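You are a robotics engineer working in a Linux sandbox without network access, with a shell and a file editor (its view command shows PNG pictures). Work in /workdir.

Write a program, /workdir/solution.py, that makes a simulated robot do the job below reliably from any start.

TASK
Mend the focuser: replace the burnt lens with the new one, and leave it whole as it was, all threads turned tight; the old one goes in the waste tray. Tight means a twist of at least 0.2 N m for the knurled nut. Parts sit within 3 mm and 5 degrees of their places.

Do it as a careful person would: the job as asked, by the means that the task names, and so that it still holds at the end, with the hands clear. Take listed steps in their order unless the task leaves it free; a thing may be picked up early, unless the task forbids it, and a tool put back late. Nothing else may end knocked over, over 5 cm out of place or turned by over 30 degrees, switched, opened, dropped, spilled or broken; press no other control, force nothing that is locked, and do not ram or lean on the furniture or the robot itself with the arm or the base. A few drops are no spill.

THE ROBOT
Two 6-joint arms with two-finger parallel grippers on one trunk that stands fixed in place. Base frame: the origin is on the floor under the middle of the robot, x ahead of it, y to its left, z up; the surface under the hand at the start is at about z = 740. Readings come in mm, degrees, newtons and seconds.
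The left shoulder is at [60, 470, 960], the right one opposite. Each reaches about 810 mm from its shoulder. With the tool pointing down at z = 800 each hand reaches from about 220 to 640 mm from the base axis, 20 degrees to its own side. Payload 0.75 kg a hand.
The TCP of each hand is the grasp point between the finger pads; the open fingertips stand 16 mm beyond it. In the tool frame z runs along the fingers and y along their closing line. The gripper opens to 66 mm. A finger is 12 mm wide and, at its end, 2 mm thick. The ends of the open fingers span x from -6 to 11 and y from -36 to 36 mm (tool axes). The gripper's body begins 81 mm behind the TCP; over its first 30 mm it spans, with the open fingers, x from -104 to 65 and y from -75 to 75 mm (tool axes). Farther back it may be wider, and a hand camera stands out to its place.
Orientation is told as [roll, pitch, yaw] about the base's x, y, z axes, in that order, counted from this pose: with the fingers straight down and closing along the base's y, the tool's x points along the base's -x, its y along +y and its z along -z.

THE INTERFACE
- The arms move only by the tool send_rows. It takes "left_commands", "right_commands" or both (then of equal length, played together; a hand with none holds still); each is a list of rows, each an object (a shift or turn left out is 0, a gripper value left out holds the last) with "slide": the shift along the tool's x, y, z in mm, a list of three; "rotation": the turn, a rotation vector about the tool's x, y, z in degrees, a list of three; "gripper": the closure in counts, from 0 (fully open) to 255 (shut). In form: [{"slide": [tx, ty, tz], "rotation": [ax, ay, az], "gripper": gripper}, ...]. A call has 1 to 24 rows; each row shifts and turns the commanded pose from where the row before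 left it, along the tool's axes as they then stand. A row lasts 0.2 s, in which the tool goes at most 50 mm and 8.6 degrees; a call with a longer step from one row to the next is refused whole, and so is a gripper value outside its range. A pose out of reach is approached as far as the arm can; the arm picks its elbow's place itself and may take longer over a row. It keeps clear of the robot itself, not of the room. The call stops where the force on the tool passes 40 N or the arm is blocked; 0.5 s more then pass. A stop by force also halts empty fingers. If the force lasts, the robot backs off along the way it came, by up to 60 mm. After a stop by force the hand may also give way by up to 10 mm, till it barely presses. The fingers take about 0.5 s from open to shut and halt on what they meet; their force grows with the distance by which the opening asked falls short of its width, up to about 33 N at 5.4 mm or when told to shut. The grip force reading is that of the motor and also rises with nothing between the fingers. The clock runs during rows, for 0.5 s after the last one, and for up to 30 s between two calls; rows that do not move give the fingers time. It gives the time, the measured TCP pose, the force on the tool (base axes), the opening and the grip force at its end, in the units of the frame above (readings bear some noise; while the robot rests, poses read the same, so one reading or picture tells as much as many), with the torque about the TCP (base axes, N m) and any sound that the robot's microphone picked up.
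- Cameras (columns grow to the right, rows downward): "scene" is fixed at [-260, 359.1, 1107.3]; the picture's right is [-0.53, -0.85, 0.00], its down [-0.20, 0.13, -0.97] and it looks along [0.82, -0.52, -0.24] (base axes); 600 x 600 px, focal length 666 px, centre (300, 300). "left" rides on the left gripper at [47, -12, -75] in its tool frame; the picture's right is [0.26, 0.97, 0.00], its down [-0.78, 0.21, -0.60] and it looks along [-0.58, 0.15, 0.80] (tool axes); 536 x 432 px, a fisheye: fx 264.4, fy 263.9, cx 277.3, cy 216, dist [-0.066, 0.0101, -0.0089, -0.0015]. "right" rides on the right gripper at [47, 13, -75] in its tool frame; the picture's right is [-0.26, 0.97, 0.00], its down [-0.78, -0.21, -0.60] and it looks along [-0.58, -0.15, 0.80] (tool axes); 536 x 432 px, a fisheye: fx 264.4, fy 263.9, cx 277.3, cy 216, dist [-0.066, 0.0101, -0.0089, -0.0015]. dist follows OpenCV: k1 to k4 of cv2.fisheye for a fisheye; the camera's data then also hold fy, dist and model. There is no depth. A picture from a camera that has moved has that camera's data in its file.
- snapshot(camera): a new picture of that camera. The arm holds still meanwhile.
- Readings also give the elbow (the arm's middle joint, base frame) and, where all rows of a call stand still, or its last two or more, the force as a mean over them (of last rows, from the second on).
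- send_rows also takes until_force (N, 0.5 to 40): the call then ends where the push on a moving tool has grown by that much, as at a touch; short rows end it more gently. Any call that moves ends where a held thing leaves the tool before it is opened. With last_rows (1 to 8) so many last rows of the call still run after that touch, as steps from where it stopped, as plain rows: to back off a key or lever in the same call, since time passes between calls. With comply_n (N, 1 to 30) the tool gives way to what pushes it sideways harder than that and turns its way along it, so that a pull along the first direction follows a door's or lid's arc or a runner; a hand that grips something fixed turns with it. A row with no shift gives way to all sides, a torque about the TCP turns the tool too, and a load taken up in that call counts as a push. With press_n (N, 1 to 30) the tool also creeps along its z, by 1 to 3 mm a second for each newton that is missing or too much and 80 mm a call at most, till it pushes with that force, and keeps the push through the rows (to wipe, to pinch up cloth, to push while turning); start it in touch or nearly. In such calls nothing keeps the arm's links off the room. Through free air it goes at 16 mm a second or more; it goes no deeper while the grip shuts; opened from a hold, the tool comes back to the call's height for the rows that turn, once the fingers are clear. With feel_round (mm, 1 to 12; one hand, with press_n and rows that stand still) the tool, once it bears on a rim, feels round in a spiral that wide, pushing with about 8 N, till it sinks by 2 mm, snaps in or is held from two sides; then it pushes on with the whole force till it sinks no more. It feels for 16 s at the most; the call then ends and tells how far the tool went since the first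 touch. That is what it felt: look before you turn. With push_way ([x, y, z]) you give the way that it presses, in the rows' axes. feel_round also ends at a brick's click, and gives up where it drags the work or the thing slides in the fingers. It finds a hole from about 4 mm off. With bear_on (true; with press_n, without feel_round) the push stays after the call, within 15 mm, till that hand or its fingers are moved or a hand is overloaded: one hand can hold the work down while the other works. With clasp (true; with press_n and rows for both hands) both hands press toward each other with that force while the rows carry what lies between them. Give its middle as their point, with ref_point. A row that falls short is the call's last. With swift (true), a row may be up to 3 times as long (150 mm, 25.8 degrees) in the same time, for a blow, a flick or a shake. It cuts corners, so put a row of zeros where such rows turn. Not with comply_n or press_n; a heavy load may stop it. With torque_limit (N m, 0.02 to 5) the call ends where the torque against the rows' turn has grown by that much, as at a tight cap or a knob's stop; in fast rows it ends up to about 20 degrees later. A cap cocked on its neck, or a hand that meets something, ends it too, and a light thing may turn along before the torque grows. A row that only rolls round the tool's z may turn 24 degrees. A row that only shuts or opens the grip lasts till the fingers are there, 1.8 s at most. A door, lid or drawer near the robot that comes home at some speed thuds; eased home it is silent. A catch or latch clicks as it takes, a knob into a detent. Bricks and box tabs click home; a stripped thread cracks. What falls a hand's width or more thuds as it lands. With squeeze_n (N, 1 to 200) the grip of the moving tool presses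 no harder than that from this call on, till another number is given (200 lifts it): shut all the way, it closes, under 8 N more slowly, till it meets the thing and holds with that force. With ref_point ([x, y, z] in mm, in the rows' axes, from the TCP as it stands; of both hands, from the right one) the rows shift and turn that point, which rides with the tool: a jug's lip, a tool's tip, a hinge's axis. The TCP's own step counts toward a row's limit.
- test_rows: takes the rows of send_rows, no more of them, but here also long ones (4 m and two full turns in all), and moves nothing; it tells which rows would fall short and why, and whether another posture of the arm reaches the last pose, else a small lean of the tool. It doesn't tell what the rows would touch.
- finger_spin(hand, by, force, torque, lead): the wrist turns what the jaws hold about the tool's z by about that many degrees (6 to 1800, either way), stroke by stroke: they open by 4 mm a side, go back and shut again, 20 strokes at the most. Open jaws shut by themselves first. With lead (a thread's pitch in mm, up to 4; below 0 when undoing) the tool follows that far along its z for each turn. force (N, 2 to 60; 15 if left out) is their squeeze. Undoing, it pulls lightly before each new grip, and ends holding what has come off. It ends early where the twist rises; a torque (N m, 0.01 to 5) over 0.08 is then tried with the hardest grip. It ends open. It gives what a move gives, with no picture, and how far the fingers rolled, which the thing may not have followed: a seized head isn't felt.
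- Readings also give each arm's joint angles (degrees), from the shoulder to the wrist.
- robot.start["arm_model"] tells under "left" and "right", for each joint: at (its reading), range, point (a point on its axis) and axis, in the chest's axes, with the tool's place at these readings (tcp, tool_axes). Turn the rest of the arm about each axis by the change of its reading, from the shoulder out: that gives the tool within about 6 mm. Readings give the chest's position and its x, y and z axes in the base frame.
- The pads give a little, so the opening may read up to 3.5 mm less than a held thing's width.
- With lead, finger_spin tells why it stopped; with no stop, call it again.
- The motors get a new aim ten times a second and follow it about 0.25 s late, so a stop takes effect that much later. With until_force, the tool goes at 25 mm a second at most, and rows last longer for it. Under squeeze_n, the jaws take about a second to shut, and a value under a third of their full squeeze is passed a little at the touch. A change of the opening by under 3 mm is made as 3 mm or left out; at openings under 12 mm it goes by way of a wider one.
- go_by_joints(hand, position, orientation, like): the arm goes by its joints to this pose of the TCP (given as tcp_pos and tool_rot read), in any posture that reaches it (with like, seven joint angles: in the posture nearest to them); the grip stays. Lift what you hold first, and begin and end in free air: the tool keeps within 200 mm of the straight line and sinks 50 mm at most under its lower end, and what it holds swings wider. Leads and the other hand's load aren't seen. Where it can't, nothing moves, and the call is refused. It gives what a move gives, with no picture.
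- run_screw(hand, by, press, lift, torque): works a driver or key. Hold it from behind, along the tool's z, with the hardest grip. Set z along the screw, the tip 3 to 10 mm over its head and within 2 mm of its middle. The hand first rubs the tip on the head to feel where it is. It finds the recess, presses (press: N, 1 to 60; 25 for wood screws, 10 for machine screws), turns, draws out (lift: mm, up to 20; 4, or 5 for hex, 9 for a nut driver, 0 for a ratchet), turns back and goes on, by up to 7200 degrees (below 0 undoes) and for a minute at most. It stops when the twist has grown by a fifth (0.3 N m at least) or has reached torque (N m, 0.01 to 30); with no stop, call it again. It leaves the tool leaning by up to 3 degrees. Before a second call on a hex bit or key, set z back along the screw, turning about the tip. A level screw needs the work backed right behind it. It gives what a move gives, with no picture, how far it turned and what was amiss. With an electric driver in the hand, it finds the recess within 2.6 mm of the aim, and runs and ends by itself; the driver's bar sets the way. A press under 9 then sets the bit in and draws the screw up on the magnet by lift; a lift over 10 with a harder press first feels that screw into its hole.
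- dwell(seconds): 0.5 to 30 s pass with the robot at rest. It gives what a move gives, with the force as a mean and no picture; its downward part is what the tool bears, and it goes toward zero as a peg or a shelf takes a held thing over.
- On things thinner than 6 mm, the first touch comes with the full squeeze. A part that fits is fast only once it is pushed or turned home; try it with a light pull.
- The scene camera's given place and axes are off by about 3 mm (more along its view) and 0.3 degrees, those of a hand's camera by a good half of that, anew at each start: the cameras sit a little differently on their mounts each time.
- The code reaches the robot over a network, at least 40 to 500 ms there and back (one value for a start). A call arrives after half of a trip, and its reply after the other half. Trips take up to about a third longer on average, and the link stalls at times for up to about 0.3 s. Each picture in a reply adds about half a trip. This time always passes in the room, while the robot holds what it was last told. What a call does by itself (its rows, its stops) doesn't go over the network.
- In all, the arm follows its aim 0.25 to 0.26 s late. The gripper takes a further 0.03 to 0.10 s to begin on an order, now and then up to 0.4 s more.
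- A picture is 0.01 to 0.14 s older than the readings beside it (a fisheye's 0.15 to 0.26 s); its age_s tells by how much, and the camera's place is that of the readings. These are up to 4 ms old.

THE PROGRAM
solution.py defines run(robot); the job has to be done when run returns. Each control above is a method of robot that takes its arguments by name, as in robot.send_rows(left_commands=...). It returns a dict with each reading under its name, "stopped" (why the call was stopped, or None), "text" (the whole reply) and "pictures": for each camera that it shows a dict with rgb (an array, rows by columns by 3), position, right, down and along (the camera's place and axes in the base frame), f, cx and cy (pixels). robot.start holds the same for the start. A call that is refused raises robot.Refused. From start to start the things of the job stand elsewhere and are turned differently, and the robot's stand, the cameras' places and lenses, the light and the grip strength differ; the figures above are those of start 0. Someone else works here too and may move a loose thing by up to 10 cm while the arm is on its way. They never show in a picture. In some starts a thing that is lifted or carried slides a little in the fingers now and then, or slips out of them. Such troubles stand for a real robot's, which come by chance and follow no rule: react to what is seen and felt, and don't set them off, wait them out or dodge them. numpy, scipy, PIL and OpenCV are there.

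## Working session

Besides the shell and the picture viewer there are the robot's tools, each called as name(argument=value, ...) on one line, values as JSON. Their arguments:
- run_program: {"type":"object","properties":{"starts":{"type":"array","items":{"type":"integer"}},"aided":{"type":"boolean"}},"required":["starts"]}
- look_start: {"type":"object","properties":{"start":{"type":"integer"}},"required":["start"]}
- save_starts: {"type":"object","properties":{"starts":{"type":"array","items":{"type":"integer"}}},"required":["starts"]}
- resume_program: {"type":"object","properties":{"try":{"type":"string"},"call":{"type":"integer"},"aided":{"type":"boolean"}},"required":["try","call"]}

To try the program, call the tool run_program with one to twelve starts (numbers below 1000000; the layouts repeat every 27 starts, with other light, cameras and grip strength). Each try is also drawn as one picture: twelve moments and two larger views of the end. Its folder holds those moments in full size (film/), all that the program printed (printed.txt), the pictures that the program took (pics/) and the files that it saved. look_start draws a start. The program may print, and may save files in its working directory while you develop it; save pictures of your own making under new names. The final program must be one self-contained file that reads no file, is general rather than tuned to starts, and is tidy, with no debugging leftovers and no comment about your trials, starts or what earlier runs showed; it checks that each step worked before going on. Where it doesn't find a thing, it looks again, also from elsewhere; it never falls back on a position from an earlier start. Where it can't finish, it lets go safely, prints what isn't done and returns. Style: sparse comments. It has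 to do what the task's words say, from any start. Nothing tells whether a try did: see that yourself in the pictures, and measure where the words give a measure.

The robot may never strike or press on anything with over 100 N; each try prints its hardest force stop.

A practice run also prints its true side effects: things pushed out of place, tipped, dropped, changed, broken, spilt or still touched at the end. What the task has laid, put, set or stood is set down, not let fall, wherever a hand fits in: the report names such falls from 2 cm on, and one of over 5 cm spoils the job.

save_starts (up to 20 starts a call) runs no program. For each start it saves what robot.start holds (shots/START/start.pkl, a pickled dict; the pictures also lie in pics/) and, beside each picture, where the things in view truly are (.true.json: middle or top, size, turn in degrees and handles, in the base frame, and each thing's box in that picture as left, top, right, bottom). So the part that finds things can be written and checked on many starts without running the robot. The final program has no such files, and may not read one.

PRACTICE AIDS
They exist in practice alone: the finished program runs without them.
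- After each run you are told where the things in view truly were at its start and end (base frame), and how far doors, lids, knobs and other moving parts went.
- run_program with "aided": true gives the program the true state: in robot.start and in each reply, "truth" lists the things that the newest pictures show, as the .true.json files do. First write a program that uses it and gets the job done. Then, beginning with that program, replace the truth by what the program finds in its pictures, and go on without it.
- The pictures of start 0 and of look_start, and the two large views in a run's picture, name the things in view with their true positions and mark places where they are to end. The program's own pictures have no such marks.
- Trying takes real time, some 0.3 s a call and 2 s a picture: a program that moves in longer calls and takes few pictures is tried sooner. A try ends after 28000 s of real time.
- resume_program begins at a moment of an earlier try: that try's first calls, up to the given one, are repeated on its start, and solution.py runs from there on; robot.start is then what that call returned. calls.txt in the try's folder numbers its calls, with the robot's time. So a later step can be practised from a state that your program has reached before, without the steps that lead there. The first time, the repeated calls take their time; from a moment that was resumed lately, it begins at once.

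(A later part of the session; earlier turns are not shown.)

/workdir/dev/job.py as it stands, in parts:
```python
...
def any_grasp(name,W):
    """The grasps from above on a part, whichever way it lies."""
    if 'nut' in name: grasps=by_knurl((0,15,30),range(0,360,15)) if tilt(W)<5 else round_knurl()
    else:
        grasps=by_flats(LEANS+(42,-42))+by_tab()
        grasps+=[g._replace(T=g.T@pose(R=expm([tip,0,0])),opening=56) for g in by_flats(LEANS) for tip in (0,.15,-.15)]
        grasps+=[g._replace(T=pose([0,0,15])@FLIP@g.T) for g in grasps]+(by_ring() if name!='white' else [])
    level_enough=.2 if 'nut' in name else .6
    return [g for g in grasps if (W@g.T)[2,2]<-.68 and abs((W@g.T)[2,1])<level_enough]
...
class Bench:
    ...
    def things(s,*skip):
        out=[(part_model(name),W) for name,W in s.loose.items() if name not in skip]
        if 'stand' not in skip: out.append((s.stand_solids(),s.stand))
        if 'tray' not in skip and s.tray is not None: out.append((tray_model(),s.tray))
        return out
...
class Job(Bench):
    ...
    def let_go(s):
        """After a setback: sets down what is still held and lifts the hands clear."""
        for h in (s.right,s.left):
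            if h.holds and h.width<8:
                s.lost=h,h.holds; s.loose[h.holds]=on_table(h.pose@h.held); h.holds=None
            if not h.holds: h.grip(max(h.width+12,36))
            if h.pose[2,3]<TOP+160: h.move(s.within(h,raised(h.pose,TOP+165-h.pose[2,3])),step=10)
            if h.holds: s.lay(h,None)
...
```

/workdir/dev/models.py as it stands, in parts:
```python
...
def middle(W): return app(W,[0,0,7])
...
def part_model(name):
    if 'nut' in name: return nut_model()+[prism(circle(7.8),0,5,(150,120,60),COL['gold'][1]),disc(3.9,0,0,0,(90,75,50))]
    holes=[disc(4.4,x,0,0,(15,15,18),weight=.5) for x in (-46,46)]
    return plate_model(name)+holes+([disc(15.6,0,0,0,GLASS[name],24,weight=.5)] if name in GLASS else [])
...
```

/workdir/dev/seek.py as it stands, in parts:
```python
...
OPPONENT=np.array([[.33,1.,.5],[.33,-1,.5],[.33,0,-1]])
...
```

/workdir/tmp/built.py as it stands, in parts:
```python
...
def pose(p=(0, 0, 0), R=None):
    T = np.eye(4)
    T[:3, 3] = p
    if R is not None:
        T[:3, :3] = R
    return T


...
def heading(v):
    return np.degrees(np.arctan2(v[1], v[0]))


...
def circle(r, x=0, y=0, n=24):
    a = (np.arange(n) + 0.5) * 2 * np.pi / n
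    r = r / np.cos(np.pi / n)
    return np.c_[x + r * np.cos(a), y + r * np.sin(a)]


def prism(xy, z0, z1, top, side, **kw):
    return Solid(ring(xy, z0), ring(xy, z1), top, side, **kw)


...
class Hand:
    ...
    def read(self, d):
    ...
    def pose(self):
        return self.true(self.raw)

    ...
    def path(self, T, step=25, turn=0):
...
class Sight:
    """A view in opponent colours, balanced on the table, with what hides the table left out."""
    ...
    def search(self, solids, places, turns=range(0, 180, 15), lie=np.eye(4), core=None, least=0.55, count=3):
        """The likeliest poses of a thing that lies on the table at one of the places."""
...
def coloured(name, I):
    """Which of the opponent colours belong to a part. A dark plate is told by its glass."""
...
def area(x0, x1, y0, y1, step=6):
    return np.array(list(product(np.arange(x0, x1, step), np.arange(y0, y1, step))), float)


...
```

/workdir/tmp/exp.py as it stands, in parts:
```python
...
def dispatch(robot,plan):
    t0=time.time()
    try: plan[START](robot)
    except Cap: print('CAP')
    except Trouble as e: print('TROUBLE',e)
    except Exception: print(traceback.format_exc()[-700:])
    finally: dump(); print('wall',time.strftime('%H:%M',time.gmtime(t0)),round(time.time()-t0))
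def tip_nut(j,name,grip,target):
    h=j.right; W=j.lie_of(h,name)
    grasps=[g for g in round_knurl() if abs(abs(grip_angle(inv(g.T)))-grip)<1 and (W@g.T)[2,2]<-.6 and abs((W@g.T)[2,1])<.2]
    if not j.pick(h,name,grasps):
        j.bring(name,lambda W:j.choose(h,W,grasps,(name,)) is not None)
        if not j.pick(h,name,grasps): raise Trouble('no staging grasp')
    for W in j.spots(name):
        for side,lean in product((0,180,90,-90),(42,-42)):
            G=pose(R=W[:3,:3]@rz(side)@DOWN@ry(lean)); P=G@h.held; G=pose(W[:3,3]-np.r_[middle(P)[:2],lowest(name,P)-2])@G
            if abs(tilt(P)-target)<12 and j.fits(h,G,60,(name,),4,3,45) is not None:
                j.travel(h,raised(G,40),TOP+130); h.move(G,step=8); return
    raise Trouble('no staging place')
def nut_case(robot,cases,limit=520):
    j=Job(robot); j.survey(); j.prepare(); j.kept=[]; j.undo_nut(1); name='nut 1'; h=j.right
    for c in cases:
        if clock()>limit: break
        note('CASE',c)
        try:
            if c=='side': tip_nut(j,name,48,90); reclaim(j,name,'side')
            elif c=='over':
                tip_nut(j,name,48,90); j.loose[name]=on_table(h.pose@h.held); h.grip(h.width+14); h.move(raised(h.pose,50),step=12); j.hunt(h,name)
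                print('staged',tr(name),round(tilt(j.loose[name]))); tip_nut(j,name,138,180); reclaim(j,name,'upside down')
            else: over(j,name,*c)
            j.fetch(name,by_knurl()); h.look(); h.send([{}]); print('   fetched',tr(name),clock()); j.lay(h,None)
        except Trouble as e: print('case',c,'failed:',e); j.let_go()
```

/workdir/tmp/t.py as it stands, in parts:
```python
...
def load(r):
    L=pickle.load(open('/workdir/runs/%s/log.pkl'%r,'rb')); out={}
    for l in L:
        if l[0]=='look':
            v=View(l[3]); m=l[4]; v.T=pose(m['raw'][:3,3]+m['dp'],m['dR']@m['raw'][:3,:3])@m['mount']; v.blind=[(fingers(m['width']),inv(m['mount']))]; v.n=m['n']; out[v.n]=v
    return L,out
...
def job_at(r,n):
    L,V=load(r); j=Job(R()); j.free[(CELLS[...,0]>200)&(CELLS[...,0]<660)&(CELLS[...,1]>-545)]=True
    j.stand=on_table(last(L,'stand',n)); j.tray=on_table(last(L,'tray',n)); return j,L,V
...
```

```bash
cd /workdir; sed -i "s/range(0,360,15)) if tilt(W)<5 else round_knurl()/range(0,360,15)) if upright(W) else round_knurl()/" dev/job.py
python3 - <<'E'
p='/workdir/tmp/exp.py'; t=open(p).read()
t=t.replace("tip_nut(j,name,138,180)","tip_nut(j,name,90,132)")
t=t.replace("and (W@g.T)[2,2]<-.6 and abs((W@g.T)[2,1])<.2]","and (W@g.T)[2,2]<-.6 and abs((W@g.T)[2,1])<.2]; grasps=[g._replace(T=g.T@pose([0,0,-2.5*(grip<50)])) for g in grasps]")
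t=t.replace("""        except Trouble as e: print('case',c,'failed:',e); j.let_go()""","""        except Trouble as e: print('case',c,'failed:',e); j.let_go(); return""")
open(p,'w').write(t)
E
cat > solution.py <<'E'
import sys;sys.path[:0]=['/workdir/dev','/workdir/tmp']
from exp import *
plan={n:(lambda r:nut_case(r,['over'])) for n in (2,6,12,14,20)}
plan.update({n:(lambda r:nut_case(r,['side','side'],420)) for n in (4,11,18)})
plan.update({10:lambda r:nut_case(r,[(58,8),(-58,8)],420),7:lambda r:nut_case(r,[(-58,-8),(58,-5)],420)})
def run(robot): dispatch(robot,plan)
E
```

```text
(no output)
```

run_program(starts=[2,6,12,14,20,4,11,18,10,7], aided=true)

```text
start 2: the program ran to its end; ended at 428 s after 283 calls; force stops 0; side effects: none; picture: runs/055_start2/film.png
truly, at the start (base frame, mm): service stand middle [457.0, -66.0, 797.0], turned -54.0 degrees; collimator middle [457.0, -66.0, 766.0], turned -54.0 degrees; spacer block middle [457.0, -66.0, 785.0], turned -54.0 degrees; lens middle [644.0, -437.0, 748.0], turned -85.0 degrees; cover glass middle [457.0, -66.0, 820.0], turned -54.0 degrees; nozzle plate middle [457.0, -66.0, 843.0], turned -54.0 degrees; knurled nut middle [430.0, -29.0, 847.0], turned -54.0 degrees; knurled nut middle [484.0, -103.0, 847.0], turned -54.0 degrees; burnt lens middle [457.0, -66.0, 804.0], turned -54.0 degrees; waste tray top [560.0, 180.0, 744.0], turned -90.0 degrees; cylinder barrel middle [295.0, 240.0, 765.0], turned -81.0 degrees; waste tray middle [560.0, 180.0, 755.0], turned -90.0 degrees
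truly, at the end (base frame, mm): service stand middle [454.0, -104.0, 797.0], turned -50.0 degrees; collimator middle [454.0, -104.0, 766.0], turned -50.0 degrees; spacer block middle [454.0, -104.0, 785.0], turned -50.0 degrees; lens middle [435.0, -255.0, 748.0], turned -28.0 degrees; cover glass middle [454.0, -104.0, 820.0], turned -50.0 degrees; nozzle plate middle [454.0, -104.0, 843.0], turned -50.0 degrees; knurled nut middle [314.0, -108.0, 747.0], turned -166.0 degrees; knurled nut middle [483.0, -140.0, 847.0], turned -50.0 degrees; burnt lens middle [454.0, -104.0, 804.0], turned -50.0 degrees; waste tray top [560.0, 180.0, 744.0], turned -90.0 degrees; cylinder barrel middle [295.0, 240.0, 765.0], turned -81.0 degrees; waste tray middle [560.0, 180.0, 755.0], turned -90.0 degrees
case over failed: a place is out of reach
TROUBLE a place is out of reach
wall 09:12 515

start 6: the program ran to its end; ended at 510 s after 293 calls; force stops 0; side effects: none; picture: runs/055_start6/film.png
truly, at the start (base frame, mm): service stand middle [529.0, -147.0, 797.0], turned -133.0 degrees; collimator middle [529.0, -147.0, 766.0], turned -133.0 degrees; spacer block middle [529.0, -147.0, 785.0], turned -133.0 degrees; lens middle [514.0, -348.0, 748.0], turned -88.0 degrees; cover glass middle [529.0, -147.0, 820.0], turned -133.0 degrees; nozzle plate middle [529.0, -147.0, 843.0], turned -133.0 degrees; knurled nut middle [561.0, -114.0, 847.0], turned -133.0 degrees; knurled nut middle [498.0, -181.0, 847.0], turned -133.0 degrees; burnt lens middle [529.0, -147.0, 804.0], turned -133.0 degrees; waste tray top [510.0, 180.0, 744.0], turned -90.0 degrees; cylinder barrel middle [245.0, 240.0, 765.0], turned -81.0 degrees; waste tray middle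 [510.0, 180.0, 755.0], turned -90.0 degrees
truly, at the end (base frame, mm): service stand middle [474.0, -177.0, 797.0], turned -135.0 degrees; collimator middle [474.0, -177.0, 766.0], turned -135.0 degrees; spacer block middle [474.0, -177.0, 785.0], turned -135.0 degrees; lens middle [514.0, -348.0, 748.0], turned -88.0 degrees; cover glass middle [474.0, -177.0, 820.0], turned -135.0 degrees; nozzle plate middle [474.0, -177.0, 843.0], turned -135.0 degrees; knurled nut middle [371.0, -99.0, 747.0], turned -36.0 degrees; burnt lens middle [474.0, -177.0, 804.0], turned -135.0 degrees; waste tray top [510.0, 180.0, 744.0], turned -90.0 degrees; waste tray middle [510.0, 180.0, 755.0], turned -90.0 degrees; cylinder barrel middle [245.0, 240.0, 765.0], turned -81.0 degrees; leaflet middle [770.0, -168.0, 873.0], turned -88.0 degrees
staged 366,-101,752 y-128 t90 442,-210,847 y-134 t0 90
upside down fell 364,-93,747 y-20 t0 442,-210,847 y-134 t0 -> now 364,-93,747 y-20 t0 442,-210,847 y-134 t0 thinks [ 368 -102  747] 0 48 s
   fetched 333,3,769 y-27 t1 442,-210,847 y-134 t0 494
wall 09:12 733

start 12: the program ran to its end; ended at 574 s after 265 calls; force stops 0; side effects: none; picture: runs/055_start12/film.png
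truly, at the start (base frame, mm): service stand middle [377.0, -162.0, 797.0], turned -27.0 degrees; collimator middle [377.0, -162.0, 766.0], turned -27.0 degrees; spacer block middle [377.0, -162.0, 785.0], turned -27.0 degrees; lens middle [597.0, -252.0, 748.0], turned -70.0 degrees; cover glass middle [377.0, -162.0, 820.0], turned -27.0 degrees; nozzle plate middle [377.0, -162.0, 843.0], turned -27.0 degrees; knurled nut middle [336.0, -141.0, 847.0], turned -27.0 degrees; knurled nut middle [418.0, -183.0, 847.0], turned -27.0 degrees; burnt lens middle [377.0, -162.0, 804.0], turned -27.0 degrees; waste tray top [564.0, 84.0, 744.0], turned 154.0 degrees; waste tray middle [564.0, 84.0, 755.0], turned 154.0 degrees; cylinder barrel middle [295.0, 290.0, 765.0], turned -81.0 degrees
truly, at the end (base frame, mm): service stand middle [377.0, -162.0, 797.0], turned -27.0 degrees; collimator middle [376.0, -162.0, 766.0], turned -27.0 degrees; spacer block middle [376.0, -162.0, 785.0], turned -27.0 degrees; lens middle [597.0, -252.0, 748.0], turned -70.0 degrees; cover glass middle [377.0, -162.0, 820.0], turned -27.0 degrees; nozzle plate middle [377.0, -162.0, 843.0], turned -27.0 degrees; knurled nut middle [373.0, -284.0, 747.0], turned 139.0 degrees; knurled nut middle [418.0, -183.0, 847.0], turned -27.0 degrees; burnt lens middle [376.0, -162.0, 804.0], turned -27.0 degrees; cylinder barrel middle [295.0, 290.0, 765.0], turned -81.0 degrees; waste tray middle [564.0, 84.0, 755.0], turned 154.0 degrees
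staged 379,-286,752 y26 t90 418,-183,847 y-27 t0 90
upside down fell  -> now  thinks [ 381 -300  747] 0 51 s
   fetched 375,-306,776 y138 t0 418,-183,847 y-27 t0 559
wall 09:12 725

start 14: the program ran to its end; ended at 340 s after 217 calls; force stops 0; side effects: none; picture: runs/055_start14/film.png
truly, at the start (base frame, mm): service stand middle [490.0, -66.0, 797.0], turned -96.0 degrees; collimator middle [490.0, -66.0, 766.0], turned -96.0 degrees; spacer block middle [490.0, -66.0, 785.0], turned -96.0 degrees; lens middle [536.0, -308.0, 748.0], turned -106.0 degrees; cover glass middle [490.0, -66.0, 820.0], turned -96.0 degrees; nozzle plate middle [490.0, -66.0, 843.0], turned -96.0 degrees; knurled nut middle [495.0, -20.0, 847.0], turned -96.0 degrees; knurled nut middle [485.0, -112.0, 847.0], turned -96.0 degrees; burnt lens middle [490.0, -66.0, 804.0], turned -96.0 degrees; waste tray top [610.0, 230.0, 744.0], turned -90.0 degrees; cylinder barrel middle [345.0, 290.0, 765.0], turned -81.0 degrees; waste tray middle [610.0, 230.0, 755.0], turned -90.0 degrees
truly, at the end (base frame, mm): service stand middle [435.0, -125.0, 797.0], turned -98.0 degrees; collimator middle [435.0, -125.0, 766.0], turned -98.0 degrees; spacer block middle [435.0, -125.0, 785.0], turned -98.0 degrees; lens middle [536.0, -308.0, 748.0], turned -106.0 degrees; cover glass middle [435.0, -125.0, 820.0], turned -98.0 degrees; nozzle plate middle [435.0, -125.0, 843.0], turned -98.0 degrees; knurled nut middle [428.0, -171.0, 847.0], turned -98.0 degrees; burnt lens middle [435.0, -125.0, 804.0], turned -98.0 degrees; waste tray top [610.0, 230.0, 744.0], turned -90.0 degrees; cylinder barrel middle [345.0, 290.0, 765.0], turned -81.0 degrees
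case over failed: the knurled nut cannot be found
wall 09:12 539

start 20: the program ran to its end; ended at 548 s after 224 calls; force stops 0; side effects: none; picture: runs/055_start20/film.png
truly, at the start (base frame, mm): service stand middle [403.0, -197.0, 797.0], turned -30.0 degrees; collimator middle [403.0, -197.0, 766.0], turned -30.0 degrees; spacer block middle [403.0, -197.0, 785.0], turned -30.0 degrees; lens middle [606.0, -332.0, 748.0], turned -74.0 degrees; cover glass middle [403.0, -197.0, 820.0], turned -30.0 degrees; nozzle plate middle [403.0, -197.0, 843.0], turned -30.0 degrees; knurled nut middle [363.0, -174.0, 847.0], turned -30.0 degrees; knurled nut middle [443.0, -220.0, 847.0], turned -30.0 degrees; burnt lens middle [403.0, -197.0, 804.0], turned -30.0 degrees; waste tray top [510.0, 180.0, 744.0], turned -90.0 degrees; cylinder barrel middle [245.0, 240.0, 765.0], turned -81.0 degrees; waste tray middle [510.0, 180.0, 755.0], turned -90.0 degrees
truly, at the end (base frame, mm): service stand middle [403.0, -197.0, 797.0], turned -30.0 degrees; collimator middle [403.0, -197.0, 766.0], turned -30.0 degrees; spacer block middle [403.0, -197.0, 785.0], turned -30.0 degrees; lens middle [606.0, -332.0, 748.0], turned -74.0 degrees; cover glass middle [403.0, -197.0, 820.0], turned -30.0 degrees; nozzle plate middle [403.0, -197.0, 843.0], turned -30.0 degrees; knurled nut middle [411.0, -331.0, 752.0], turned 21.0 degrees; knurled nut middle [443.0, -220.0, 847.0], turned -30.0 degrees; burnt lens middle [403.0, -197.0, 804.0], turned -30.0 degrees; cylinder barrel middle [245.0, 240.0, 765.0], turned -81.0 degrees; waste tray middle [510.0, 180.0, 755.0], turned -90.0 degrees
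staged 411,-331,752 y21 t90 443,-220,847 y-30 t0 90
case over failed: the knurled nut could not be picked up
wall 09:12 740

start 4: the program ran to its end; ended at 440 s after 263 calls; force stops 0; side effects: none; picture: runs/055_start4/film.png
truly, at the start (base frame, mm): service stand middle [468.0, -157.0, 797.0], turned -120.0 degrees; collimator middle [468.0, -157.0, 766.0], turned -120.0 degrees; spacer block middle [468.0, -157.0, 785.0], turned -120.0 degrees; lens middle [438.0, -326.0, 748.0], turned -88.0 degrees; cover glass middle [468.0, -157.0, 820.0], turned -120.0 degrees; nozzle plate middle [468.0, -157.0, 843.0], turned -120.0 degrees; knurled nut middle [491.0, -117.0, 847.0], turned -120.0 degrees; knurled nut middle [445.0, -197.0, 847.0], turned -120.0 degrees; burnt lens middle [468.0, -157.0, 804.0], turned -120.0 degrees; waste tray top [510.0, 180.0, 744.0], turned -90.0 degrees; cylinder barrel middle [245.0, 240.0, 765.0], turned -81.0 degrees; waste tray middle [510.0, 180.0, 755.0], turned -90.0 degrees
truly, at the end (base frame, mm): service stand middle [468.0, -157.0, 797.0], turned -120.0 degrees; collimator middle [468.0, -156.0, 766.0], turned -120.0 degrees; spacer block middle [468.0, -157.0, 785.0], turned -120.0 degrees; lens middle [438.0, -326.0, 748.0], turned -88.0 degrees; cover glass middle [468.0, -157.0, 820.0], turned -120.0 degrees; nozzle plate middle [468.0, -157.0, 843.0], turned -120.0 degrees; knurled nut middle [362.0, -94.0, 747.0], turned 7.0 degrees; knurled nut middle [445.0, -197.0, 847.0], turned -120.0 degrees; burnt lens middle [468.0, -157.0, 804.0], turned -120.0 degrees; waste tray top [510.0, 180.0, 744.0], turned -90.0 degrees; waste tray middle [510.0, 180.0, 755.0], turned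 -90.0 degrees; cylinder barrel middle [245.0, 240.0, 765.0], turned -81.0 degrees; leaflet middle [766.0, -104.0, 873.0], turned -73.0 degrees
side fell 384,-109,747 y-156 t0 445,-197,847 y-120 t0 -> now 384,-109,747 y-156 t0 445,-197,847 y-120 t0 thinks [ 382 -105  747] 0 46 s
   fetched 411,-52,773 y-159 t0 445,-197,847 y-120 t0 299
side fell 386,-102,747 y-57 t0 445,-197,847 y-120 t0 -> now 386,-102,747 y-57 t0 445,-197,847 y-120 t0 thinks [384 -98 747] 0 51 s
   fetched 385,-105,775 y-57 t1 445,-197,847 y-120 t0 424
wall 09:13 559

start 11: the program ran to its end; ended at 683 s after 405 calls; force stops 0; side effects: none; picture: runs/055_start11/film.png
truly, at the start (base frame, mm): service stand middle [496.0, -114.0, 797.0], turned -27.0 degrees; collimator middle [496.0, -114.0, 766.0], turned -27.0 degrees; spacer block middle [496.0, -114.0, 785.0], turned -27.0 degrees; lens middle [686.0, -358.0, 748.0], turned -69.0 degrees; cover glass middle [496.0, -114.0, 820.0], turned -27.0 degrees; nozzle plate middle [496.0, -114.0, 843.0], turned -27.0 degrees; knurled nut middle [456.0, -93.0, 847.0], turned -27.0 degrees; knurled nut middle [537.0, -135.0, 847.0], turned -27.0 degrees; burnt lens middle [496.0, -114.0, 804.0], turned -27.0 degrees; waste tray top [560.0, 180.0, 744.0], turned -90.0 degrees; cylinder barrel middle [295.0, 240.0, 765.0], turned -81.0 degrees; waste tray middle [560.0, 180.0, 755.0], turned -90.0 degrees
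truly, at the end (base frame, mm): service stand middle [470.0, -134.0, 797.0], turned -27.0 degrees; collimator middle [470.0, -134.0, 766.0], turned -27.0 degrees; spacer block middle [470.0, -134.0, 785.0], turned -27.0 degrees; lens middle [686.0, -358.0, 748.0], turned -69.0 degrees; cover glass middle [470.0, -134.0, 820.0], turned -27.0 degrees; nozzle plate middle [470.0, -134.0, 843.0], turned -27.0 degrees; knurled nut middle [464.0, -255.0, 747.0], turned -74.0 degrees; burnt lens middle [470.0, -134.0, 804.0], turned -27.0 degrees; waste tray top [560.0, 180.0, 744.0], turned -90.0 degrees; cylinder barrel middle [295.0, 240.0, 765.0], turned -81.0 degrees; waste tray middle [560.0, 180.0, 755.0], turned -90.0 degrees
side fell 459,-238,747 y83 t0 511,-155,847 y-27 t0 -> now 459,-238,747 y83 t0 511,-155,847 y-27 t0 thinks [ 458 -239  747] 0 48 s
   fetched 459,-238,773 y83 t0 511,-155,847 y-27 t0 337
side fell 470,-254,752 y-155 t90 511,-155,847 y-27 t0 -> now  thinks [ 465 -274  747] 0 165 s
   fetched 466,-285,775 y-77 t0 511,-155,847 y-27 t0 669
wall 09:12 879

start 18: the program ran to its end; ended at 707 s after 296 calls; force stops 0; side effects: none; picture: runs/055_start18/film.png
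truly, at the start (base frame, mm): service stand middle [413.0, 18.0, 797.0], turned -45.0 degrees; collimator middle [413.0, 18.0, 766.0], turned -45.0 degrees; spacer block middle [413.0, 18.0, 785.0], turned -45.0 degrees; lens middle [606.0, -375.0, 748.0], turned -87.0 degrees; cover glass middle [413.0, 18.0, 820.0], turned -45.0 degrees; nozzle plate middle [413.0, 18.0, 843.0], turned -45.0 degrees; knurled nut middle [380.0, 50.0, 847.0], turned -45.0 degrees; knurled nut middle [446.0, -14.0, 847.0], turned -45.0 degrees; burnt lens middle [413.0, 18.0, 804.0], turned -45.0 degrees; waste tray top [510.0, 280.0, 744.0], turned -90.0 degrees; cylinder barrel middle [245.0, 340.0, 765.0], turned -81.0 degrees; waste tray middle [510.0, 280.0, 755.0], turned -90.0 degrees; leaflet middle [739.0, 14.0, 873.0], turned -98.0 degrees
truly, at the end (base frame, mm): service stand middle [447.0, -92.0, 797.0], turned -39.0 degrees; collimator middle [447.0, -92.0, 766.0], turned -39.0 degrees; spacer block middle [447.0, -92.0, 785.0], turned -39.0 degrees; lens middle [606.0, -375.0, 748.0], turned -87.0 degrees; cover glass middle [447.0, -92.0, 820.0], turned -39.0 degrees; nozzle plate middle [447.0, -92.0, 843.0], turned -39.0 degrees; knurled nut middle [416.0, -227.0, 752.0], turned -142.0 degrees; knurled nut middle [482.0, -121.0, 847.0], turned -39.0 degrees; burnt lens middle [447.0, -92.0, 804.0], turned -39.0 degrees; waste tray top [510.0, 280.0, 744.0], turned -90.0 degrees; cylinder barrel middle [245.0, 340.0, 765.0], turned -81.0 degrees; leaflet middle [739.0, 14.0, 873.0], turned -98.0 degrees; waste tray middle [510.0, 280.0, 755.0], turned -90.0 degrees
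side fell 416,-227,752 y-142 t90 482,-121,847 y-39 t0 -> TROUBLE the knurled nut cannot be gripped where it lies; TROUBLE the knurled nut cannot be found; TROUBLE the knurled nut cannot be found; CAP
wall 09:12 1107

start 10: the program ran to its end; ended at 443 s after 256 calls; force stops 0; side effects: none; picture: runs/055_start10/film.png
truly, at the start (base frame, mm): service stand middle [486.0, -269.0, 797.0], turned -153.0 degrees; collimator middle [486.0, -268.0, 766.0], turned -153.0 degrees; spacer block middle [486.0, -268.0, 785.0], turned -153.0 degrees; lens middle [376.0, -443.0, 748.0], turned 44.0 degrees; cover glass middle [486.0, -269.0, 820.0], turned -153.0 degrees; nozzle plate middle [486.0, -269.0, 843.0], turned -153.0 degrees; knurled nut middle [527.0, -248.0, 847.0], turned -153.0 degrees; knurled nut middle [445.0, -290.0, 847.0], turned -153.0 degrees; burnt lens middle [486.0, -268.0, 804.0], turned -153.0 degrees; waste tray top [510.0, 130.0, 744.0], turned -90.0 degrees; cylinder barrel middle [245.0, 190.0, 765.0], turned -81.0 degrees; waste tray middle [510.0, 130.0, 755.0], turned -90.0 degrees; leaflet middle [707.0, -231.0, 873.0], turned -92.0 degrees
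truly, at the end (base frame, mm): service stand middle [486.0, -268.0, 797.0], turned -153.0 degrees; collimator middle [486.0, -268.0, 766.0], turned -153.0 degrees; spacer block middle [486.0, -268.0, 785.0], turned -153.0 degrees; lens middle [376.0, -443.0, 748.0], turned 44.0 degrees; cover glass middle [486.0, -268.0, 820.0], turned -153.0 degrees; nozzle plate middle [486.0, -268.0, 843.0], turned -153.0 degrees; knurled nut middle [427.0, -307.0, 765.0], turned 42.0 degrees; knurled nut middle [445.0, -289.0, 847.0], turned -153.0 degrees; burnt lens middle [486.0, -268.0, 804.0], turned -153.0 degrees; waste tray top [510.0, 130.0, 744.0], turned -90.0 degrees; leaflet middle [707.0, -231.0, 873.0], turned -92.0 degrees; cylinder barrel middle [245.0, 190.0, 765.0], turned -81.0 degrees
over 58,8,0 fell 579,-162,747 y-105 t0 445,-289,847 y-153 t0 -> now 579,-162,747 y-105 t0 445,-289,847 y-153 t0 thinks [ 587 -167  747] 0 41 s
   fetched 394,-183,777 y-95 t0 445,-289,847 y-153 t0 288
over -58,8,0 fell 427,-307,765 y42 t90 445,-289,847 y-153 t0 -> TROUBLE the knurled nut cannot be gripped where it lies; TROUBLE the knurled nut cannot be gripped where it lies; TROUBLE the knurled nut cannot be gripped where it lies; CAP
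wall 09:12 661

start 7: the program ran to its end; ended at 323 s after 177 calls; force stops 0; side effects: none; picture: runs/055_start7/film.png
truly, at the start (base frame, mm): service stand middle [484.0, -212.0, 797.0], turned -39.0 degrees; collimator middle [484.0, -212.0, 766.0], turned -39.0 degrees; spacer block middle [484.0, -212.0, 785.0], turned -39.0 degrees; lens middle [623.0, -283.0, 748.0], turned -72.0 degrees; cover glass middle [484.0, -212.0, 820.0], turned -39.0 degrees; nozzle plate middle [484.0, -212.0, 843.0], turned -39.0 degrees; knurled nut middle [448.0, -183.0, 847.0], turned -39.0 degrees; knurled nut middle [520.0, -241.0, 847.0], turned -39.0 degrees; burnt lens middle [484.0, -212.0, 804.0], turned -39.0 degrees; waste tray top [510.0, 180.0, 744.0], turned -90.0 degrees; waste tray middle [510.0, 180.0, 755.0], turned -90.0 degrees; cylinder barrel middle [245.0, 240.0, 765.0], turned -81.0 degrees
truly, at the end (base frame, mm): service stand middle [484.0, -212.0, 797.0], turned -39.0 degrees; collimator middle [484.0, -212.0, 766.0], turned -39.0 degrees; spacer block middle [484.0, -212.0, 785.0], turned -39.0 degrees; lens middle [623.0, -283.0, 748.0], turned -72.0 degrees; cover glass middle [484.0, -212.0, 820.0], turned -39.0 degrees; nozzle plate middle [484.0, -212.0, 843.0], turned -39.0 degrees; knurled nut middle [548.0, -243.0, 762.0], turned -2.0 degrees; knurled nut middle [520.0, -241.0, 847.0], turned -39.0 degrees; burnt lens middle [484.0, -212.0, 804.0], turned -39.0 degrees; waste tray top [510.0, 180.0, 744.0], turned -90.0 degrees; leaflet middle [838.0, -130.0, 873.0], turned -93.0 degrees; cylinder barrel middle [245.0, 240.0, 765.0], turned -81.0 degrees; waste tray middle [510.0, 180.0, 755.0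], turned -90.0 degrees
over -58,-8,0 fell 548,-243,762 y-2 t168 520,-241,847 y-39 t0 -> TROUBLE the knurled nut cannot be gripped where it lies; TROUBLE the knurled nut cannot be gripped where it lies; TROUBLE the knurled nut cannot be gripped where it lies; CAP
wall 09:13 435
```

```bash
cd /workdir; for n in 18 20 14 2; do echo "== $n"; awk '/CASE/{f=1} f' runs/055_start$n/notes.txt | grep -vE "see hunt|on posts|like|see held" | cut -c1-165 | sed -n '8,60p' | awk 'NR<=26'; done
```

```text
== 18
188/31 picked nut 1 [-1.59 -0.42 -0.14] 23.4
205/34 hunt nut 1 
207/35 hunt nut 1 
209/36 hunt nut 1 0.63 410,-226,752 t89 | 0.62 419,-227,752 t90 | 0.61 593,-367,760 t0 | 0.61 592,-371,759 t0 | 0.59 415,-222,752 t89
211/37 hunted nut 1 0.68 [ 414.6  -224.26  752.26] 90 40 [([416.0, -227.0, 752.0], -142.0, 90), ([482.0, -121.0, 847.0], -39.0, 0)]
213/38 spot nut 1 [ 435. -225.] 33 seen 0.76 taken 0.01
217/39     see nut 1 0.48 [ 429.47 -223.28  739.57] 130.7 tilt [ 36.78 -43.92] moved [ 19.52  -4.25 -12.69]
219/40     see nut 1 0.22 [ 424.37 -227.46  737.63] 138.9 tilt [ 35.9  -44.65] moved [-5.1  -4.18 -1.94]
222/41 hunt nut 1 
224/42 hunt nut 1 
226/43 hunt nut 1 0.63 593,-371,759 t0 | 0.62 594,-368,760 t0 | 0.62 411,-225,752 t89 | 0.60 419,-229,752 t89 | 0.59 420,-228,755 t56
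229/44 hunted nut 1 0.66 [ 417.14 -231.04  752.24] 90 171 [([416.0, -227.0, 752.0], -142.0, 90), ([482.0, -121.0, 847.0], -39.0, 0)]
232/45 spot nut 1 [ 435. -225.] 33 seen 0.75 taken 0.03
236/46     see nut 1 0.33 [ 411.14 -231.66  752.67] -97.8 tilt [ 7.13 56.83] moved [-4.99  6.31  0.43]
239/47 hunt nut 1 
241/48 hunt nut 1 
243/49 hunt nut 1 0.82 592,-372,760 t0 | 0.73 596,-371,763 t39 | 0.68 594,-373,765 t89 | 0.66 418,-229,752 t89 | 0.66 594,-372,762 t39
246/50 hunted nut 1 0.78 [ 592.41 -372.05  760.05] 0 0 [([416.0, -227.0, 752.0], -142.0, 90), ([482.0, -121.0, 847.0], -39.0, 0)]
249/51 spot nut 1 [ 435. -225.] 33 seen 1.0 taken 0.2
251/52 spot nut 1 [ 300. -105.] 57 seen 1.0 taken 0.0
255/53     see nut 1 0.56 [ 603.43 -374.62  753.3 ] 10.4 tilt [-0.01  0.01] moved [11.02 -2.57  0.25]
257/54     see nut 1 0.54 [ 602.09 -375.22  749.42] 10.4 tilt [0.03 0.04] moved [-1.34 -0.6  -3.88]
257/54     rough 0.46 0.94 [([416.0, -227.0, 752.0], -142.0, 90), ([482.0, -121.0, 847.0], -39.0, 0)]
257/54 TROUBLE the knurled nut cannot be gripped where it lies
263/55 hunt nut 1 
265/56 hunt nut 1 
== 20
122/24 picked nut 1 [-1.02 -0.15 -0.93] 23.4
136/26 hunt nut 1 
138/27 hunt nut 1 
140/28 hunt nut 1 0.75 412,-332,752 t90 | 0.67 411,-338,755 t57 | 0.63 410,-338,755 t55 | 0.62 412,-339,756 t58 | 0.61 407,-334,752 t89
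142/29 hunted nut 1 0.72 [ 412.79 -332.16  752.24] 90 -160 [([411.0, -331.0, 752.0], 21.0, 90), ([443.0, -220.0, 847.0], -30.0, 0)]
146/30     see nut 1 0.32 [ 412.7  -338.08  742.14] -83.0 tilt [-7.67 56.78] moved [ -0.84   1.04 -10.11]
149/31 hunt nut 1 
151/32 hunt nut 1 
153/33 hunt nut 1 0.64 406,-332,752 t89 | 0.64 409,-338,752 t89 | 0.63 414,-333,752 t89 | 0.63 412,-337,752 t90 | 0.61 417,-332,752 t89
155/34 hunted nut 1 0.67 [ 406.85 -332.28  752.41] 90 -121 [([411.0, -331.0, 752.0], 21.0, 90), ([443.0, -220.0, 847.0], -30.0, 0)]
159/35     see nut 1 0.4 [ 407.45 -331.98  739.97] 141.8 tilt [ 44.12 -36.54] moved [  6.2   -3.89 -12.43]
161/36     see nut 1 0.31 [ 404.45 -335.08  737.16] 141.5 tilt [ 44.95 -35.49] moved [-3.   -3.1  -2.81]
164/37 hunt nut 1 
166/38 hunt nut 1 
168/39 hunt nut 1 0.66 407,-333,752 t89 | 0.63 411,-339,755 t51 | 0.62 407,-331,752 t89 | 0.58 413,-338,756 t56 | 0.58 409,-339,757 t47
170/40 hunted nut 1 0.67 [ 407.3  -332.79  752.24] 90 39 [([411.0, -331.0, 752.0], 21.0, 90), ([443.0, -220.0, 847.0], -30.0, 0)]
174/41     see nut 1 0.29 [ 405.17 -328.58  752.91] 100.7 tilt [ 36.58 -44.1 ] moved [ 2.46 -1.08  0.67]
177/42 hunt nut 1 
179/43 hunt nut 1 
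181/44 hunt nut 1 0.61 406,-333,752 t89 | 0.61 407,-333,752 t89 | 0.60 414,-337,752 t90 | 0.60 412,-336,752 t89 | 0.55 412,-332,752 t89
183/45 hunted nut 1 0.69 [ 408.9  -332.7   752.31] 90 16 [([411.0, -331.0, 752.0], 21.0, 90), ([443.0, -220.0, 847.0], -30.0, 0)]
187/46     see nut 1 0.32 [ 413.59 -329.91  734.3 ] 107.6 tilt [ 17.76 -54.47] moved [  6.76  -3.9  -18.01]
190/47 hunt nut 1 
192/48 hunt nut 1 
194/49 hunt nut 1 0.68 407,-332,752 t89 | 0.65 412,-335,752 t90 | 0.65 406,-333,752 t89 | 0.63 411,-337,756 t56 | 0.62 412,-332,752 t89
196/50 hunted nut 1 0.68 [ 406.76 -333.88  752.37] 90 -122 [([411.0, -331.0, 752.0], 21.0, 90), ([443.0, -220.0, 847.0], -30.0, 0)]
== 14
187/32     lower 0 [ 0.06 -0.6  -2.35] [-0.11  0.27 -0.18] [-1.6 -4.1  3. ]
188/32 picked nut 1 [-0.04 -0.9  -2.25] 23.2
198/33    ! ['heard: thud']
201/34 hunt nut 1 
203/35 hunt nut 1 
205/36 hunt nut 1 
207/37 hunt nut 1 
209/38 hunt nut 1 
211/39 hunt nut 1 
213/40 hunt nut 1 
215/41 hunt nut 1 
== 2
200/36    ! ["right hand out of reach, approached as far as the arm can: row 1 (row 1: the arm would meet the robot's body; "]
201/36    ! ["right hand out of reach, approached as far as the arm can: row 1 (row 1: the arm would meet the robot's body; "]
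202/36    ! ["right hand out of reach, approached as far as the arm can: row 1 (row 1: the arm would meet the robot's body; "]
203/36    ! ["right hand out of reach, approached as far as the arm can: row 1 (row 1: the arm would meet the robot's body; "]
204/36    ! ["right hand out of reach, approached as far as the arm can: row 1 (row 1: the arm would meet the robot's body; "]
205/36    ! ["right hand out of reach, approached as far as the arm can: row 1 (row 1: the arm would meet the robot's body; "]
205/36     lower 79.0 [10.06 -5.99 -2.9 ] [ 0.4  -0.82 -0.36] [0.8 0.7 2.3]
206/36    ! ["right hand out of reach, approached as far as the arm can: row 1 (row 1: the arm would meet the robot's body; "]
206/36     lower 76.0 [10.16 -5.89 -5.6 ] [ 0.4  -0.82 -0.36] [ 1.1 -0.1  1.5]
207/36    ! ["right hand out of reach, approached as far as the arm can: row 1 (row 1: the arm would meet the robot's body; "]
207/36     lower 73.0 [10.16 -5.79 -8.5 ] [ 0.4  -0.82 -0.36] [-0.2  0.6  2.5]
208/36    ! ["right hand out of reach, approached as far as the arm can: row 1 (row 1: the arm would meet the robot's body; "]
208/36     lower 70.0 [ 10.16  -5.69 -11.4 ] [ 0.46 -0.89 -0.36] [-0.1  0.2  2.6]
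210/36 missed nut 1 [ -9.94   5.11 -90.37] 40.0
215/36    ! ["right hand out of reach, approached as far as the arm can: row 7 (row 7: the arm would meet the robot's body; "]
216/37     see nut 1 0.0 [ 322.77 -114.75  740.37] 53.5 tilt [-0. -0.] moved [-0. -0.  0.]
222/38    ! ['right hand out of reach, approached as far as the arm can: row 2 (row 2: joint 5 at its end (1 is at the shoul']
230/42     see nut 1 0.91 [ 328.97 -102.86  740.22] 0.0 tilt [-0.01  0.01] moved [0.97 1.14 0.22]
230/42     see nut 1 0.91 [ 329.03 -102.92  740.4 ] 0.0 tilt [-0.01  0.01] moved [ 0.06 -0.06  0.18]
230/42     see nut 1 0.4 [534.18 -73.81 739.87] -0.0 tilt [-0.02 -0.01] moved [-1.82 -1.81 -0.13]
230/42     see nut 1 0.38 [533.76 -75.09 739.78] -0.0 tilt [-0.01 -0.01] moved [-0.41 -1.28 -0.09]
232/43     see nut 1 0.92 [ 318.06 -104.41  739.93] 0.0 tilt [ 0.03 -0.01] moved [-1.94 -0.41 -0.07]
232/43     see nut 1 0.91 [ 318.05 -104.41  739.88] 0.0 tilt [ 0.08 -0.02] moved [-0.01  0.   -0.05]
232/43 seek nut 1 1.6 (array([ 318.05, -104.41,  739.88]), 0, 0)
236/43    ! ["right hand out of reach, approached as far as the arm can: row 9 (row 9: the arm would meet the robot's body; "]
237/44     see nut 1 0.0 [ 318.05 -104.41  739.88] 54.8 tilt [0. 0.] moved [ 0. -0.  0.]
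```

```bash
cd /workdir/tmp; cat > t9.py <<'E'
import sys;sys.path[:0]=['/workdir/dev']
from job import *
tiles=[]
for run,ns in (('055_start20',(29,30,34,35,36,40)),('055_start18',(37,39,40,44,46)),('055_start7',(27,))):
    L=pickle.load(open('/workdir/runs/%s/log.pkl'%run,'rb'))
    for n in ns:
        l=[l for l in L if l[0]=='look' and l[4]['n']==n-1][0]; rgb=l[3]['rgb']; I_=rgb.astype(float)@OPPONENT
        m=(coloured('nut',I_)).astype(np.uint8); k,lab,st,c=cv2.connectedComponentsWithStats(m); i=1+st[1:,4].argmax(); x,y=c[i].astype(int)
        t=cv2.getRectSubPix(rgb,(110,110),(float(x),float(y))); tiles.append(cv2.resize(t,(330,330),interpolation=cv2.INTER_CUBIC))
cv2.imwrite('a.png',np.vstack([np.hstack(tiles[i:i+4]) for i in (0,4,8)])[...,::-1])
E
python3 t9.py
```

```text
(no output)
```

View /workdir/tmp/a.png

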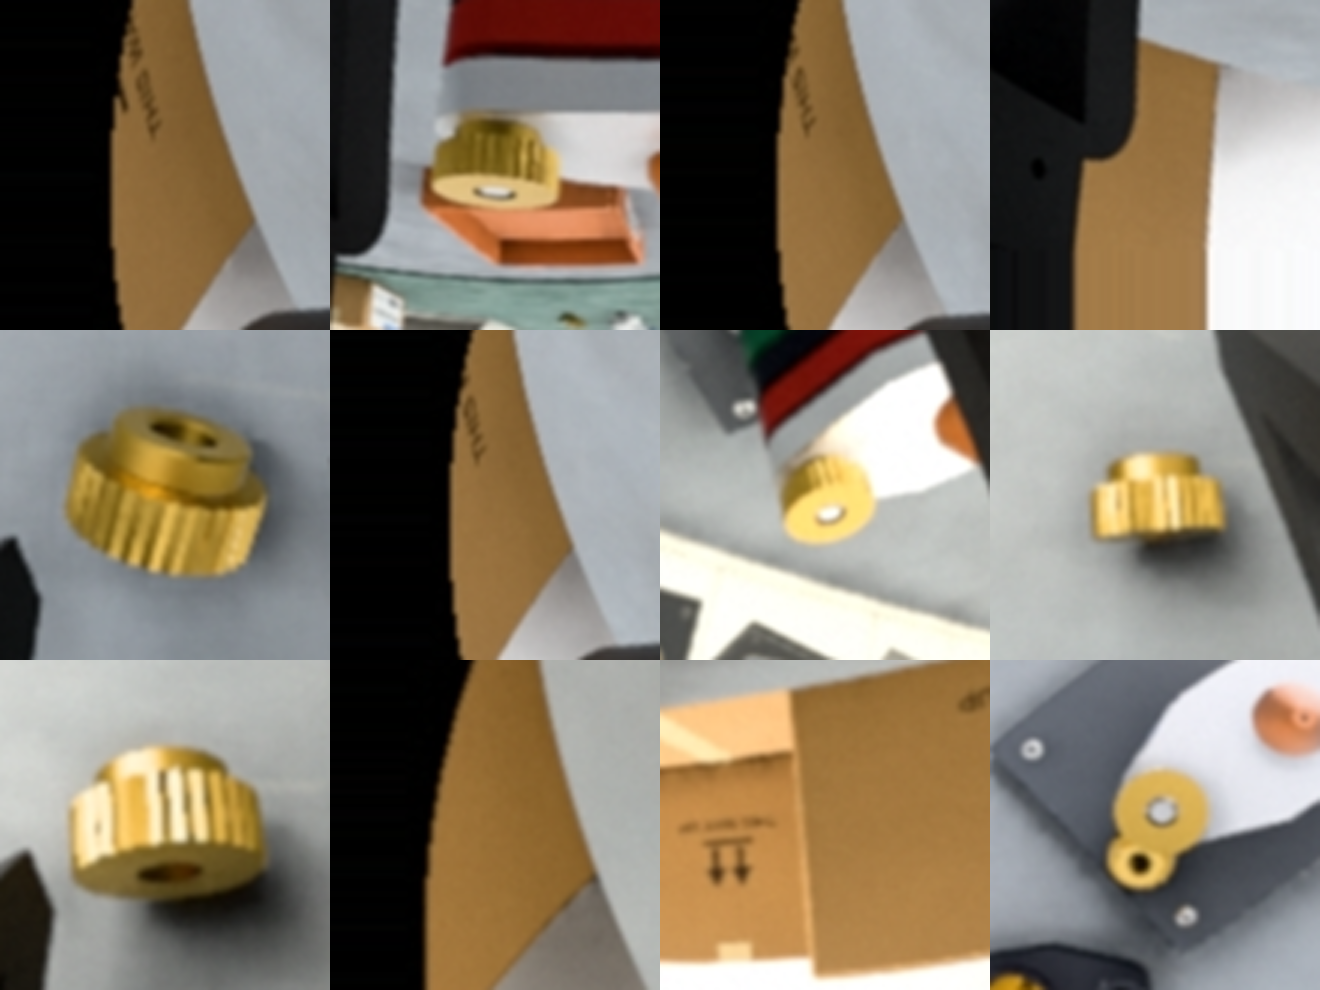

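```bash
cd /workdir/tmp; cat t.py | head -30; cat > t10.py <<'E'
exec(open('t.py').read().split("j,L,V=job_at('050_start23'")[0])
for run,ns,true in (('055_start20',(28,29,30,34,35,36,40,41,45,46),(411,-331,21)),('055_start18',(36,37,39,40,44,46),(416,-227,-142))):
    j,L,V=job_at(run,ns[0])
    for n in ns:
        v=V[n-1]; t=time.time(); lie=pose([0,0,12.3],ry(90))@pose([0,0,-7])
        r=Sight(v,j.things('nut 1')).search(part_model('nut'),np.array(true[:2])+area(-24,25,-24,25,2),range(0,360,10),lie,count=3)
        print(run,n,'dist',round(np.linalg.norm(v.T[:3,3]-[*true[:2],752])),[(round(l,2),I(middle(W)[:2]).tolist(),round(heading(W[:3,2]))) for l,W in r[:1]],true,round(time.time()-t,1))
E
python3 t10.py
```

```text
import sys,time;sys.path[:0]=['/workdir/dev']
from job import *
import seek,job
seek.note=lambda *a,**k:0
class R: start=pickle.load(open('/workdir/shots/0/start.pkl','rb'))
def load(r):
    L=pickle.load(open('/workdir/runs/%s/log.pkl'%r,'rb')); out={}
    for l in L:
        if l[0]=='look':
            v=View(l[3]); m=l[4]; v.T=pose(m['raw'][:3,3]+m['dp'],m['dR']@m['raw'][:3,:3])@m['mount']; v.blind=[(fingers(m['width']),inv(m['mount']))]; v.n=m['n']; out[v.n]=v
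    return L,out
def last(L,name,n): return [l[3] for l in L if l[0]=='fit' and l[2]==name and l[1]<n and l[4]>.6][-1]
def test(j,name,vs,truth=''):
    t=time.time(); mids=j.strays(name,vs); print(name,'truth',truth,'strays',[I(m) for m in mids],round(time.time()-t,1))
    for mid in mids[:2]:
        t1=time.time(); useful=vs; found=j.guesses(name,mid,useful)
        print('   ',' | '.join('%.2f %d,%d,%d t%d y%d'%(f,*middle(W),tilt(W),yaw_of(W)) for f,W in found),round(time.time()-t1,1))
def job_at(r,n):
    L,V=load(r); j=Job(R()); j.free[(CELLS[...,0]>200)&(CELLS[...,0]<660)&(CELLS[...,1]>-545)]=True
    j.stand=on_table(last(L,'stand',n)); j.tray=on_table(last(L,'tray',n)); return j,L,V
j,L,V=job_at('050_start23',31); j.loose={'lens':pose([391,-249,740])}; test(j,'lens',[V[31],V[32],V[33]],'396,-247,757 y106 t25')
j.loose={'lens':pose([343,-220,740])}; n=[l[1] for l in L if l[0]=='fit' and l[2]=='hunt']; print(sorted(set(n))[:12]); n0=min(n); test(j,'lens',[V[n0],V[n0+1],V[n0+2]],'343,-220 t180')
j,L,V=job_at('050_start26',30); j.loose={'lens':last(L,'lens',30),'nut -1':pose([350,-280,740])}; del j.nuts[-1]; test(j,'nut -1',[V[40],V[41],V[42]],'343,-286,747')
j,L,V=job_at('050_start4',33); j.loose={'lens':last(L,'lens',30),'nut -1':pose([508,-302,740]),'nut 1':pose([520,-190,740])}; j.nuts={}; test(j,'nut 1',[V[33],V[34],V[35]],'520,-170,760')
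j,L,V=job_at('033_start107',103); j.stack=['blue','green','lens','red','white']; j.stand=pose([346,-163,740],rz(162)); j.tray=pose([497,175,740],rz(39)); j.loose['burnt']=pose([404,84,740])
test(j,'burnt',[V[103],V[106],V[107]],'t180'); test(j,'burnt',[V[104],V[106],V[107]])
j,L,V=job_at('049_start1',79); j.stack=['blue','green','lens','red','white']; j.nuts={}; j.loose={'nut -1':pose([490,-200,740]),'nut 1':pose([555,-255,740])}
test(j,'nut -1',[V[74],V[78],V[79]])
j.stack=['blue','green']; j.loose={'white':pose([315,-196,740],rz(40)),'red':pose([587,-406,740])}
def seeing(p,lo,hi):
055_start20 28 dist 325 [(np.float64(0.55), [411, -337], 90)] (411, -331, 21) 2.1
055_start20 29 dist 231 [(np.float64(0.64), [411, -333], -70)] (411, -331, 21) 2.1
055_start20 30 dist 154 [(np.float64(0.54), [411, -335], 110)] (411, -331, 21) 2.2
055_start20 34 dist 231 [(np.float64(0.66), [411, -333], -70)] (411, -331, 21) 1.8
055_start20 35 dist 154 [(np.float64(0.72), [411, -335], -70)] (411, -331, 21) 1.9
055_start20 36 dist 102 [(np.float64(0.73), [411, -333], -70)] (411, -331, 21) 2.4
055_start20 40 dist 231 [(np.float64(0.67), [411, -333], -70)] (411, -331, 21) 2.0
055_start20 41 dist 154 [(np.float64(0.68), [411, -335], -70)] (411, -331, 21) 2.0
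055_start20 45 dist 232 [(np.float64(0.67), [411, -333], -60)] (411, -331, 21) 1.9
055_start20 46 dist 157 [(np.float64(0.52), [411, -335], 110)] (411, -331, 21) 2.0
055_start18 36 dist 323 [(np.float64(0.59), [414, -225], -50)] (416, -227, -142) 2.0
055_start18 37 dist 234 [(np.float64(0.71), [416, -225], -50)] (416, -227, -142) 1.7
055_start18 39 dist 157 [(np.float64(0.56), [426, -229], 140)] (416, -227, -142) 1.7
055_start18 40 dist 111 [(np.float64(0.49), [428, -227], 130)] (416, -227, -142) 2.0
055_start18 44 dist 249 [(np.float64(0.0), [392, -251], 0)] (416, -227, -142) 2.2
055_start18 46 dist 147 [(np.float64(0.68), [414, -223], -50)] (416, -227, -142) 1.9
```

```bash
cd /workdir/tmp; cat > t10.py <<'E'
exec(open('t.py').read().split("j,L,V=job_at('050_start23'")[0])
def on_its_side(v,W,hidden):
    sight=Sight(v,hidden); gold=COL['gold'][1]; mid=middle(W)
    sight.img[...,:3]=np.where(coloured('nut',sight.img)[...,None],gold,TABLE)@OPPONENT
    shape=[prism(circle(r),*z,gold,gold) for r,z in ((12.5,(5,14.3)),(8,(-.3,5)))]
    return sight.search(shape,mid[:2]+area(-21,22,-21,22,1.5),range(0,360,10),pose([0,0,mid[2]-TOP],ry(90))@pose([0,0,-7]),count=3)
for run,ns,true in (('055_start20',(28,29,30,34,35,36,40,41,45,46),(411,-331,21)),('055_start18',(36,37,39,40,44,46),(416,-227,-142)),('054_start2',(39,40,41),(333,-114,-119))):
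    j,L,V=job_at(run,ns[0])
    for n in ns:
        v=V[n-1]; t=time.time()
        r=on_its_side(v,pose([*true[:2],745.3]),j.things('nut 1'))
        print(run,n,'dist',round(np.linalg.norm(v.T[:3,3]-[*true[:2],752])),[(float(round(l,2)),I(middle(W)[:2]).tolist(),round(heading(W[:3,2]))) for l,W in r[:2]],true,round(time.time()-t,1))
E
python3 t10.py
```

```text
055_start20 28 dist 325 [(0.87, [411, -334], -70), (0.74, [412, -334], -100)] (411, -331, 21) 2.9
055_start20 29 dist 231 [(0.87, [411, -334], -70), (0.7, [410, -334], -40)] (411, -331, 21) 2.8
055_start20 30 dist 154 [(0.82, [411, -332], -70), (0.68, [410, -334], -40)] (411, -331, 21) 3.0
055_start20 34 dist 231 [(0.91, [411, -334], -70), (0.71, [410, -336], -40)] (411, -331, 21) 3.0
055_start20 35 dist 154 [(0.9, [411, -334], -70), (0.75, [411, -336], -40)] (411, -331, 21) 3.0
055_start20 36 dist 102 [(0.89, [411, -334], -70), (0.78, [410, -334], -40)] (411, -331, 21) 2.8
055_start20 40 dist 231 [(0.92, [411, -334], -70), (0.72, [410, -336], -40)] (411, -331, 21) 2.7
055_start20 41 dist 154 [(0.92, [411, -334], -70), (0.75, [411, -336], -40)] (411, -331, 21) 3.1
055_start20 45 dist 232 [(0.91, [411, -334], -70), (0.72, [412, -336], 140)] (411, -331, 21) 2.9
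055_start20 46 dist 157 [(0.87, [411, -332], -70), (0.74, [412, -334], 140)] (411, -331, 21) 3.1
055_start18 36 dist 323 [(0.84, [414, -224], -60), (0.72, [413, -226], -30)] (416, -227, -142) 2.7
055_start18 37 dist 234 [(0.91, [416, -226], -50), (0.7, [414, -228], -20)] (416, -227, -142) 2.4
055_start18 39 dist 157 [(0.88, [426, -227], -60), (0.72, [425, -228], -30)] (416, -227, -142) 2.3
055_start18 40 dist 111 [(0.9, [426, -226], -50), (0.74, [426, -227], 100)] (416, -227, -142) 2.7
055_start18 44 dist 249 [(0.0, [395, -248], 0), (0.0, [395, -248], 30)] (416, -227, -142) 2.9
055_start18 46 dist 147 [(0.87, [413, -224], -50), (0.75, [414, -224], -80)] (416, -227, -142) 2.8
054_start2 39 dist 330 [(0.86, [330, -114], 150), (0.74, [330, -112], -60)] (333, -114, -119) 2.7
054_start2 40 dist 231 [(0.9, [332, -114], 150), (0.71, [332, -112], 180)] (333, -114, -119) 2.7
054_start2 41 dist 164 [(0.85, [330, -122], 150), (0.69, [328, -122], 120)] (333, -114, -119) 2.7
```

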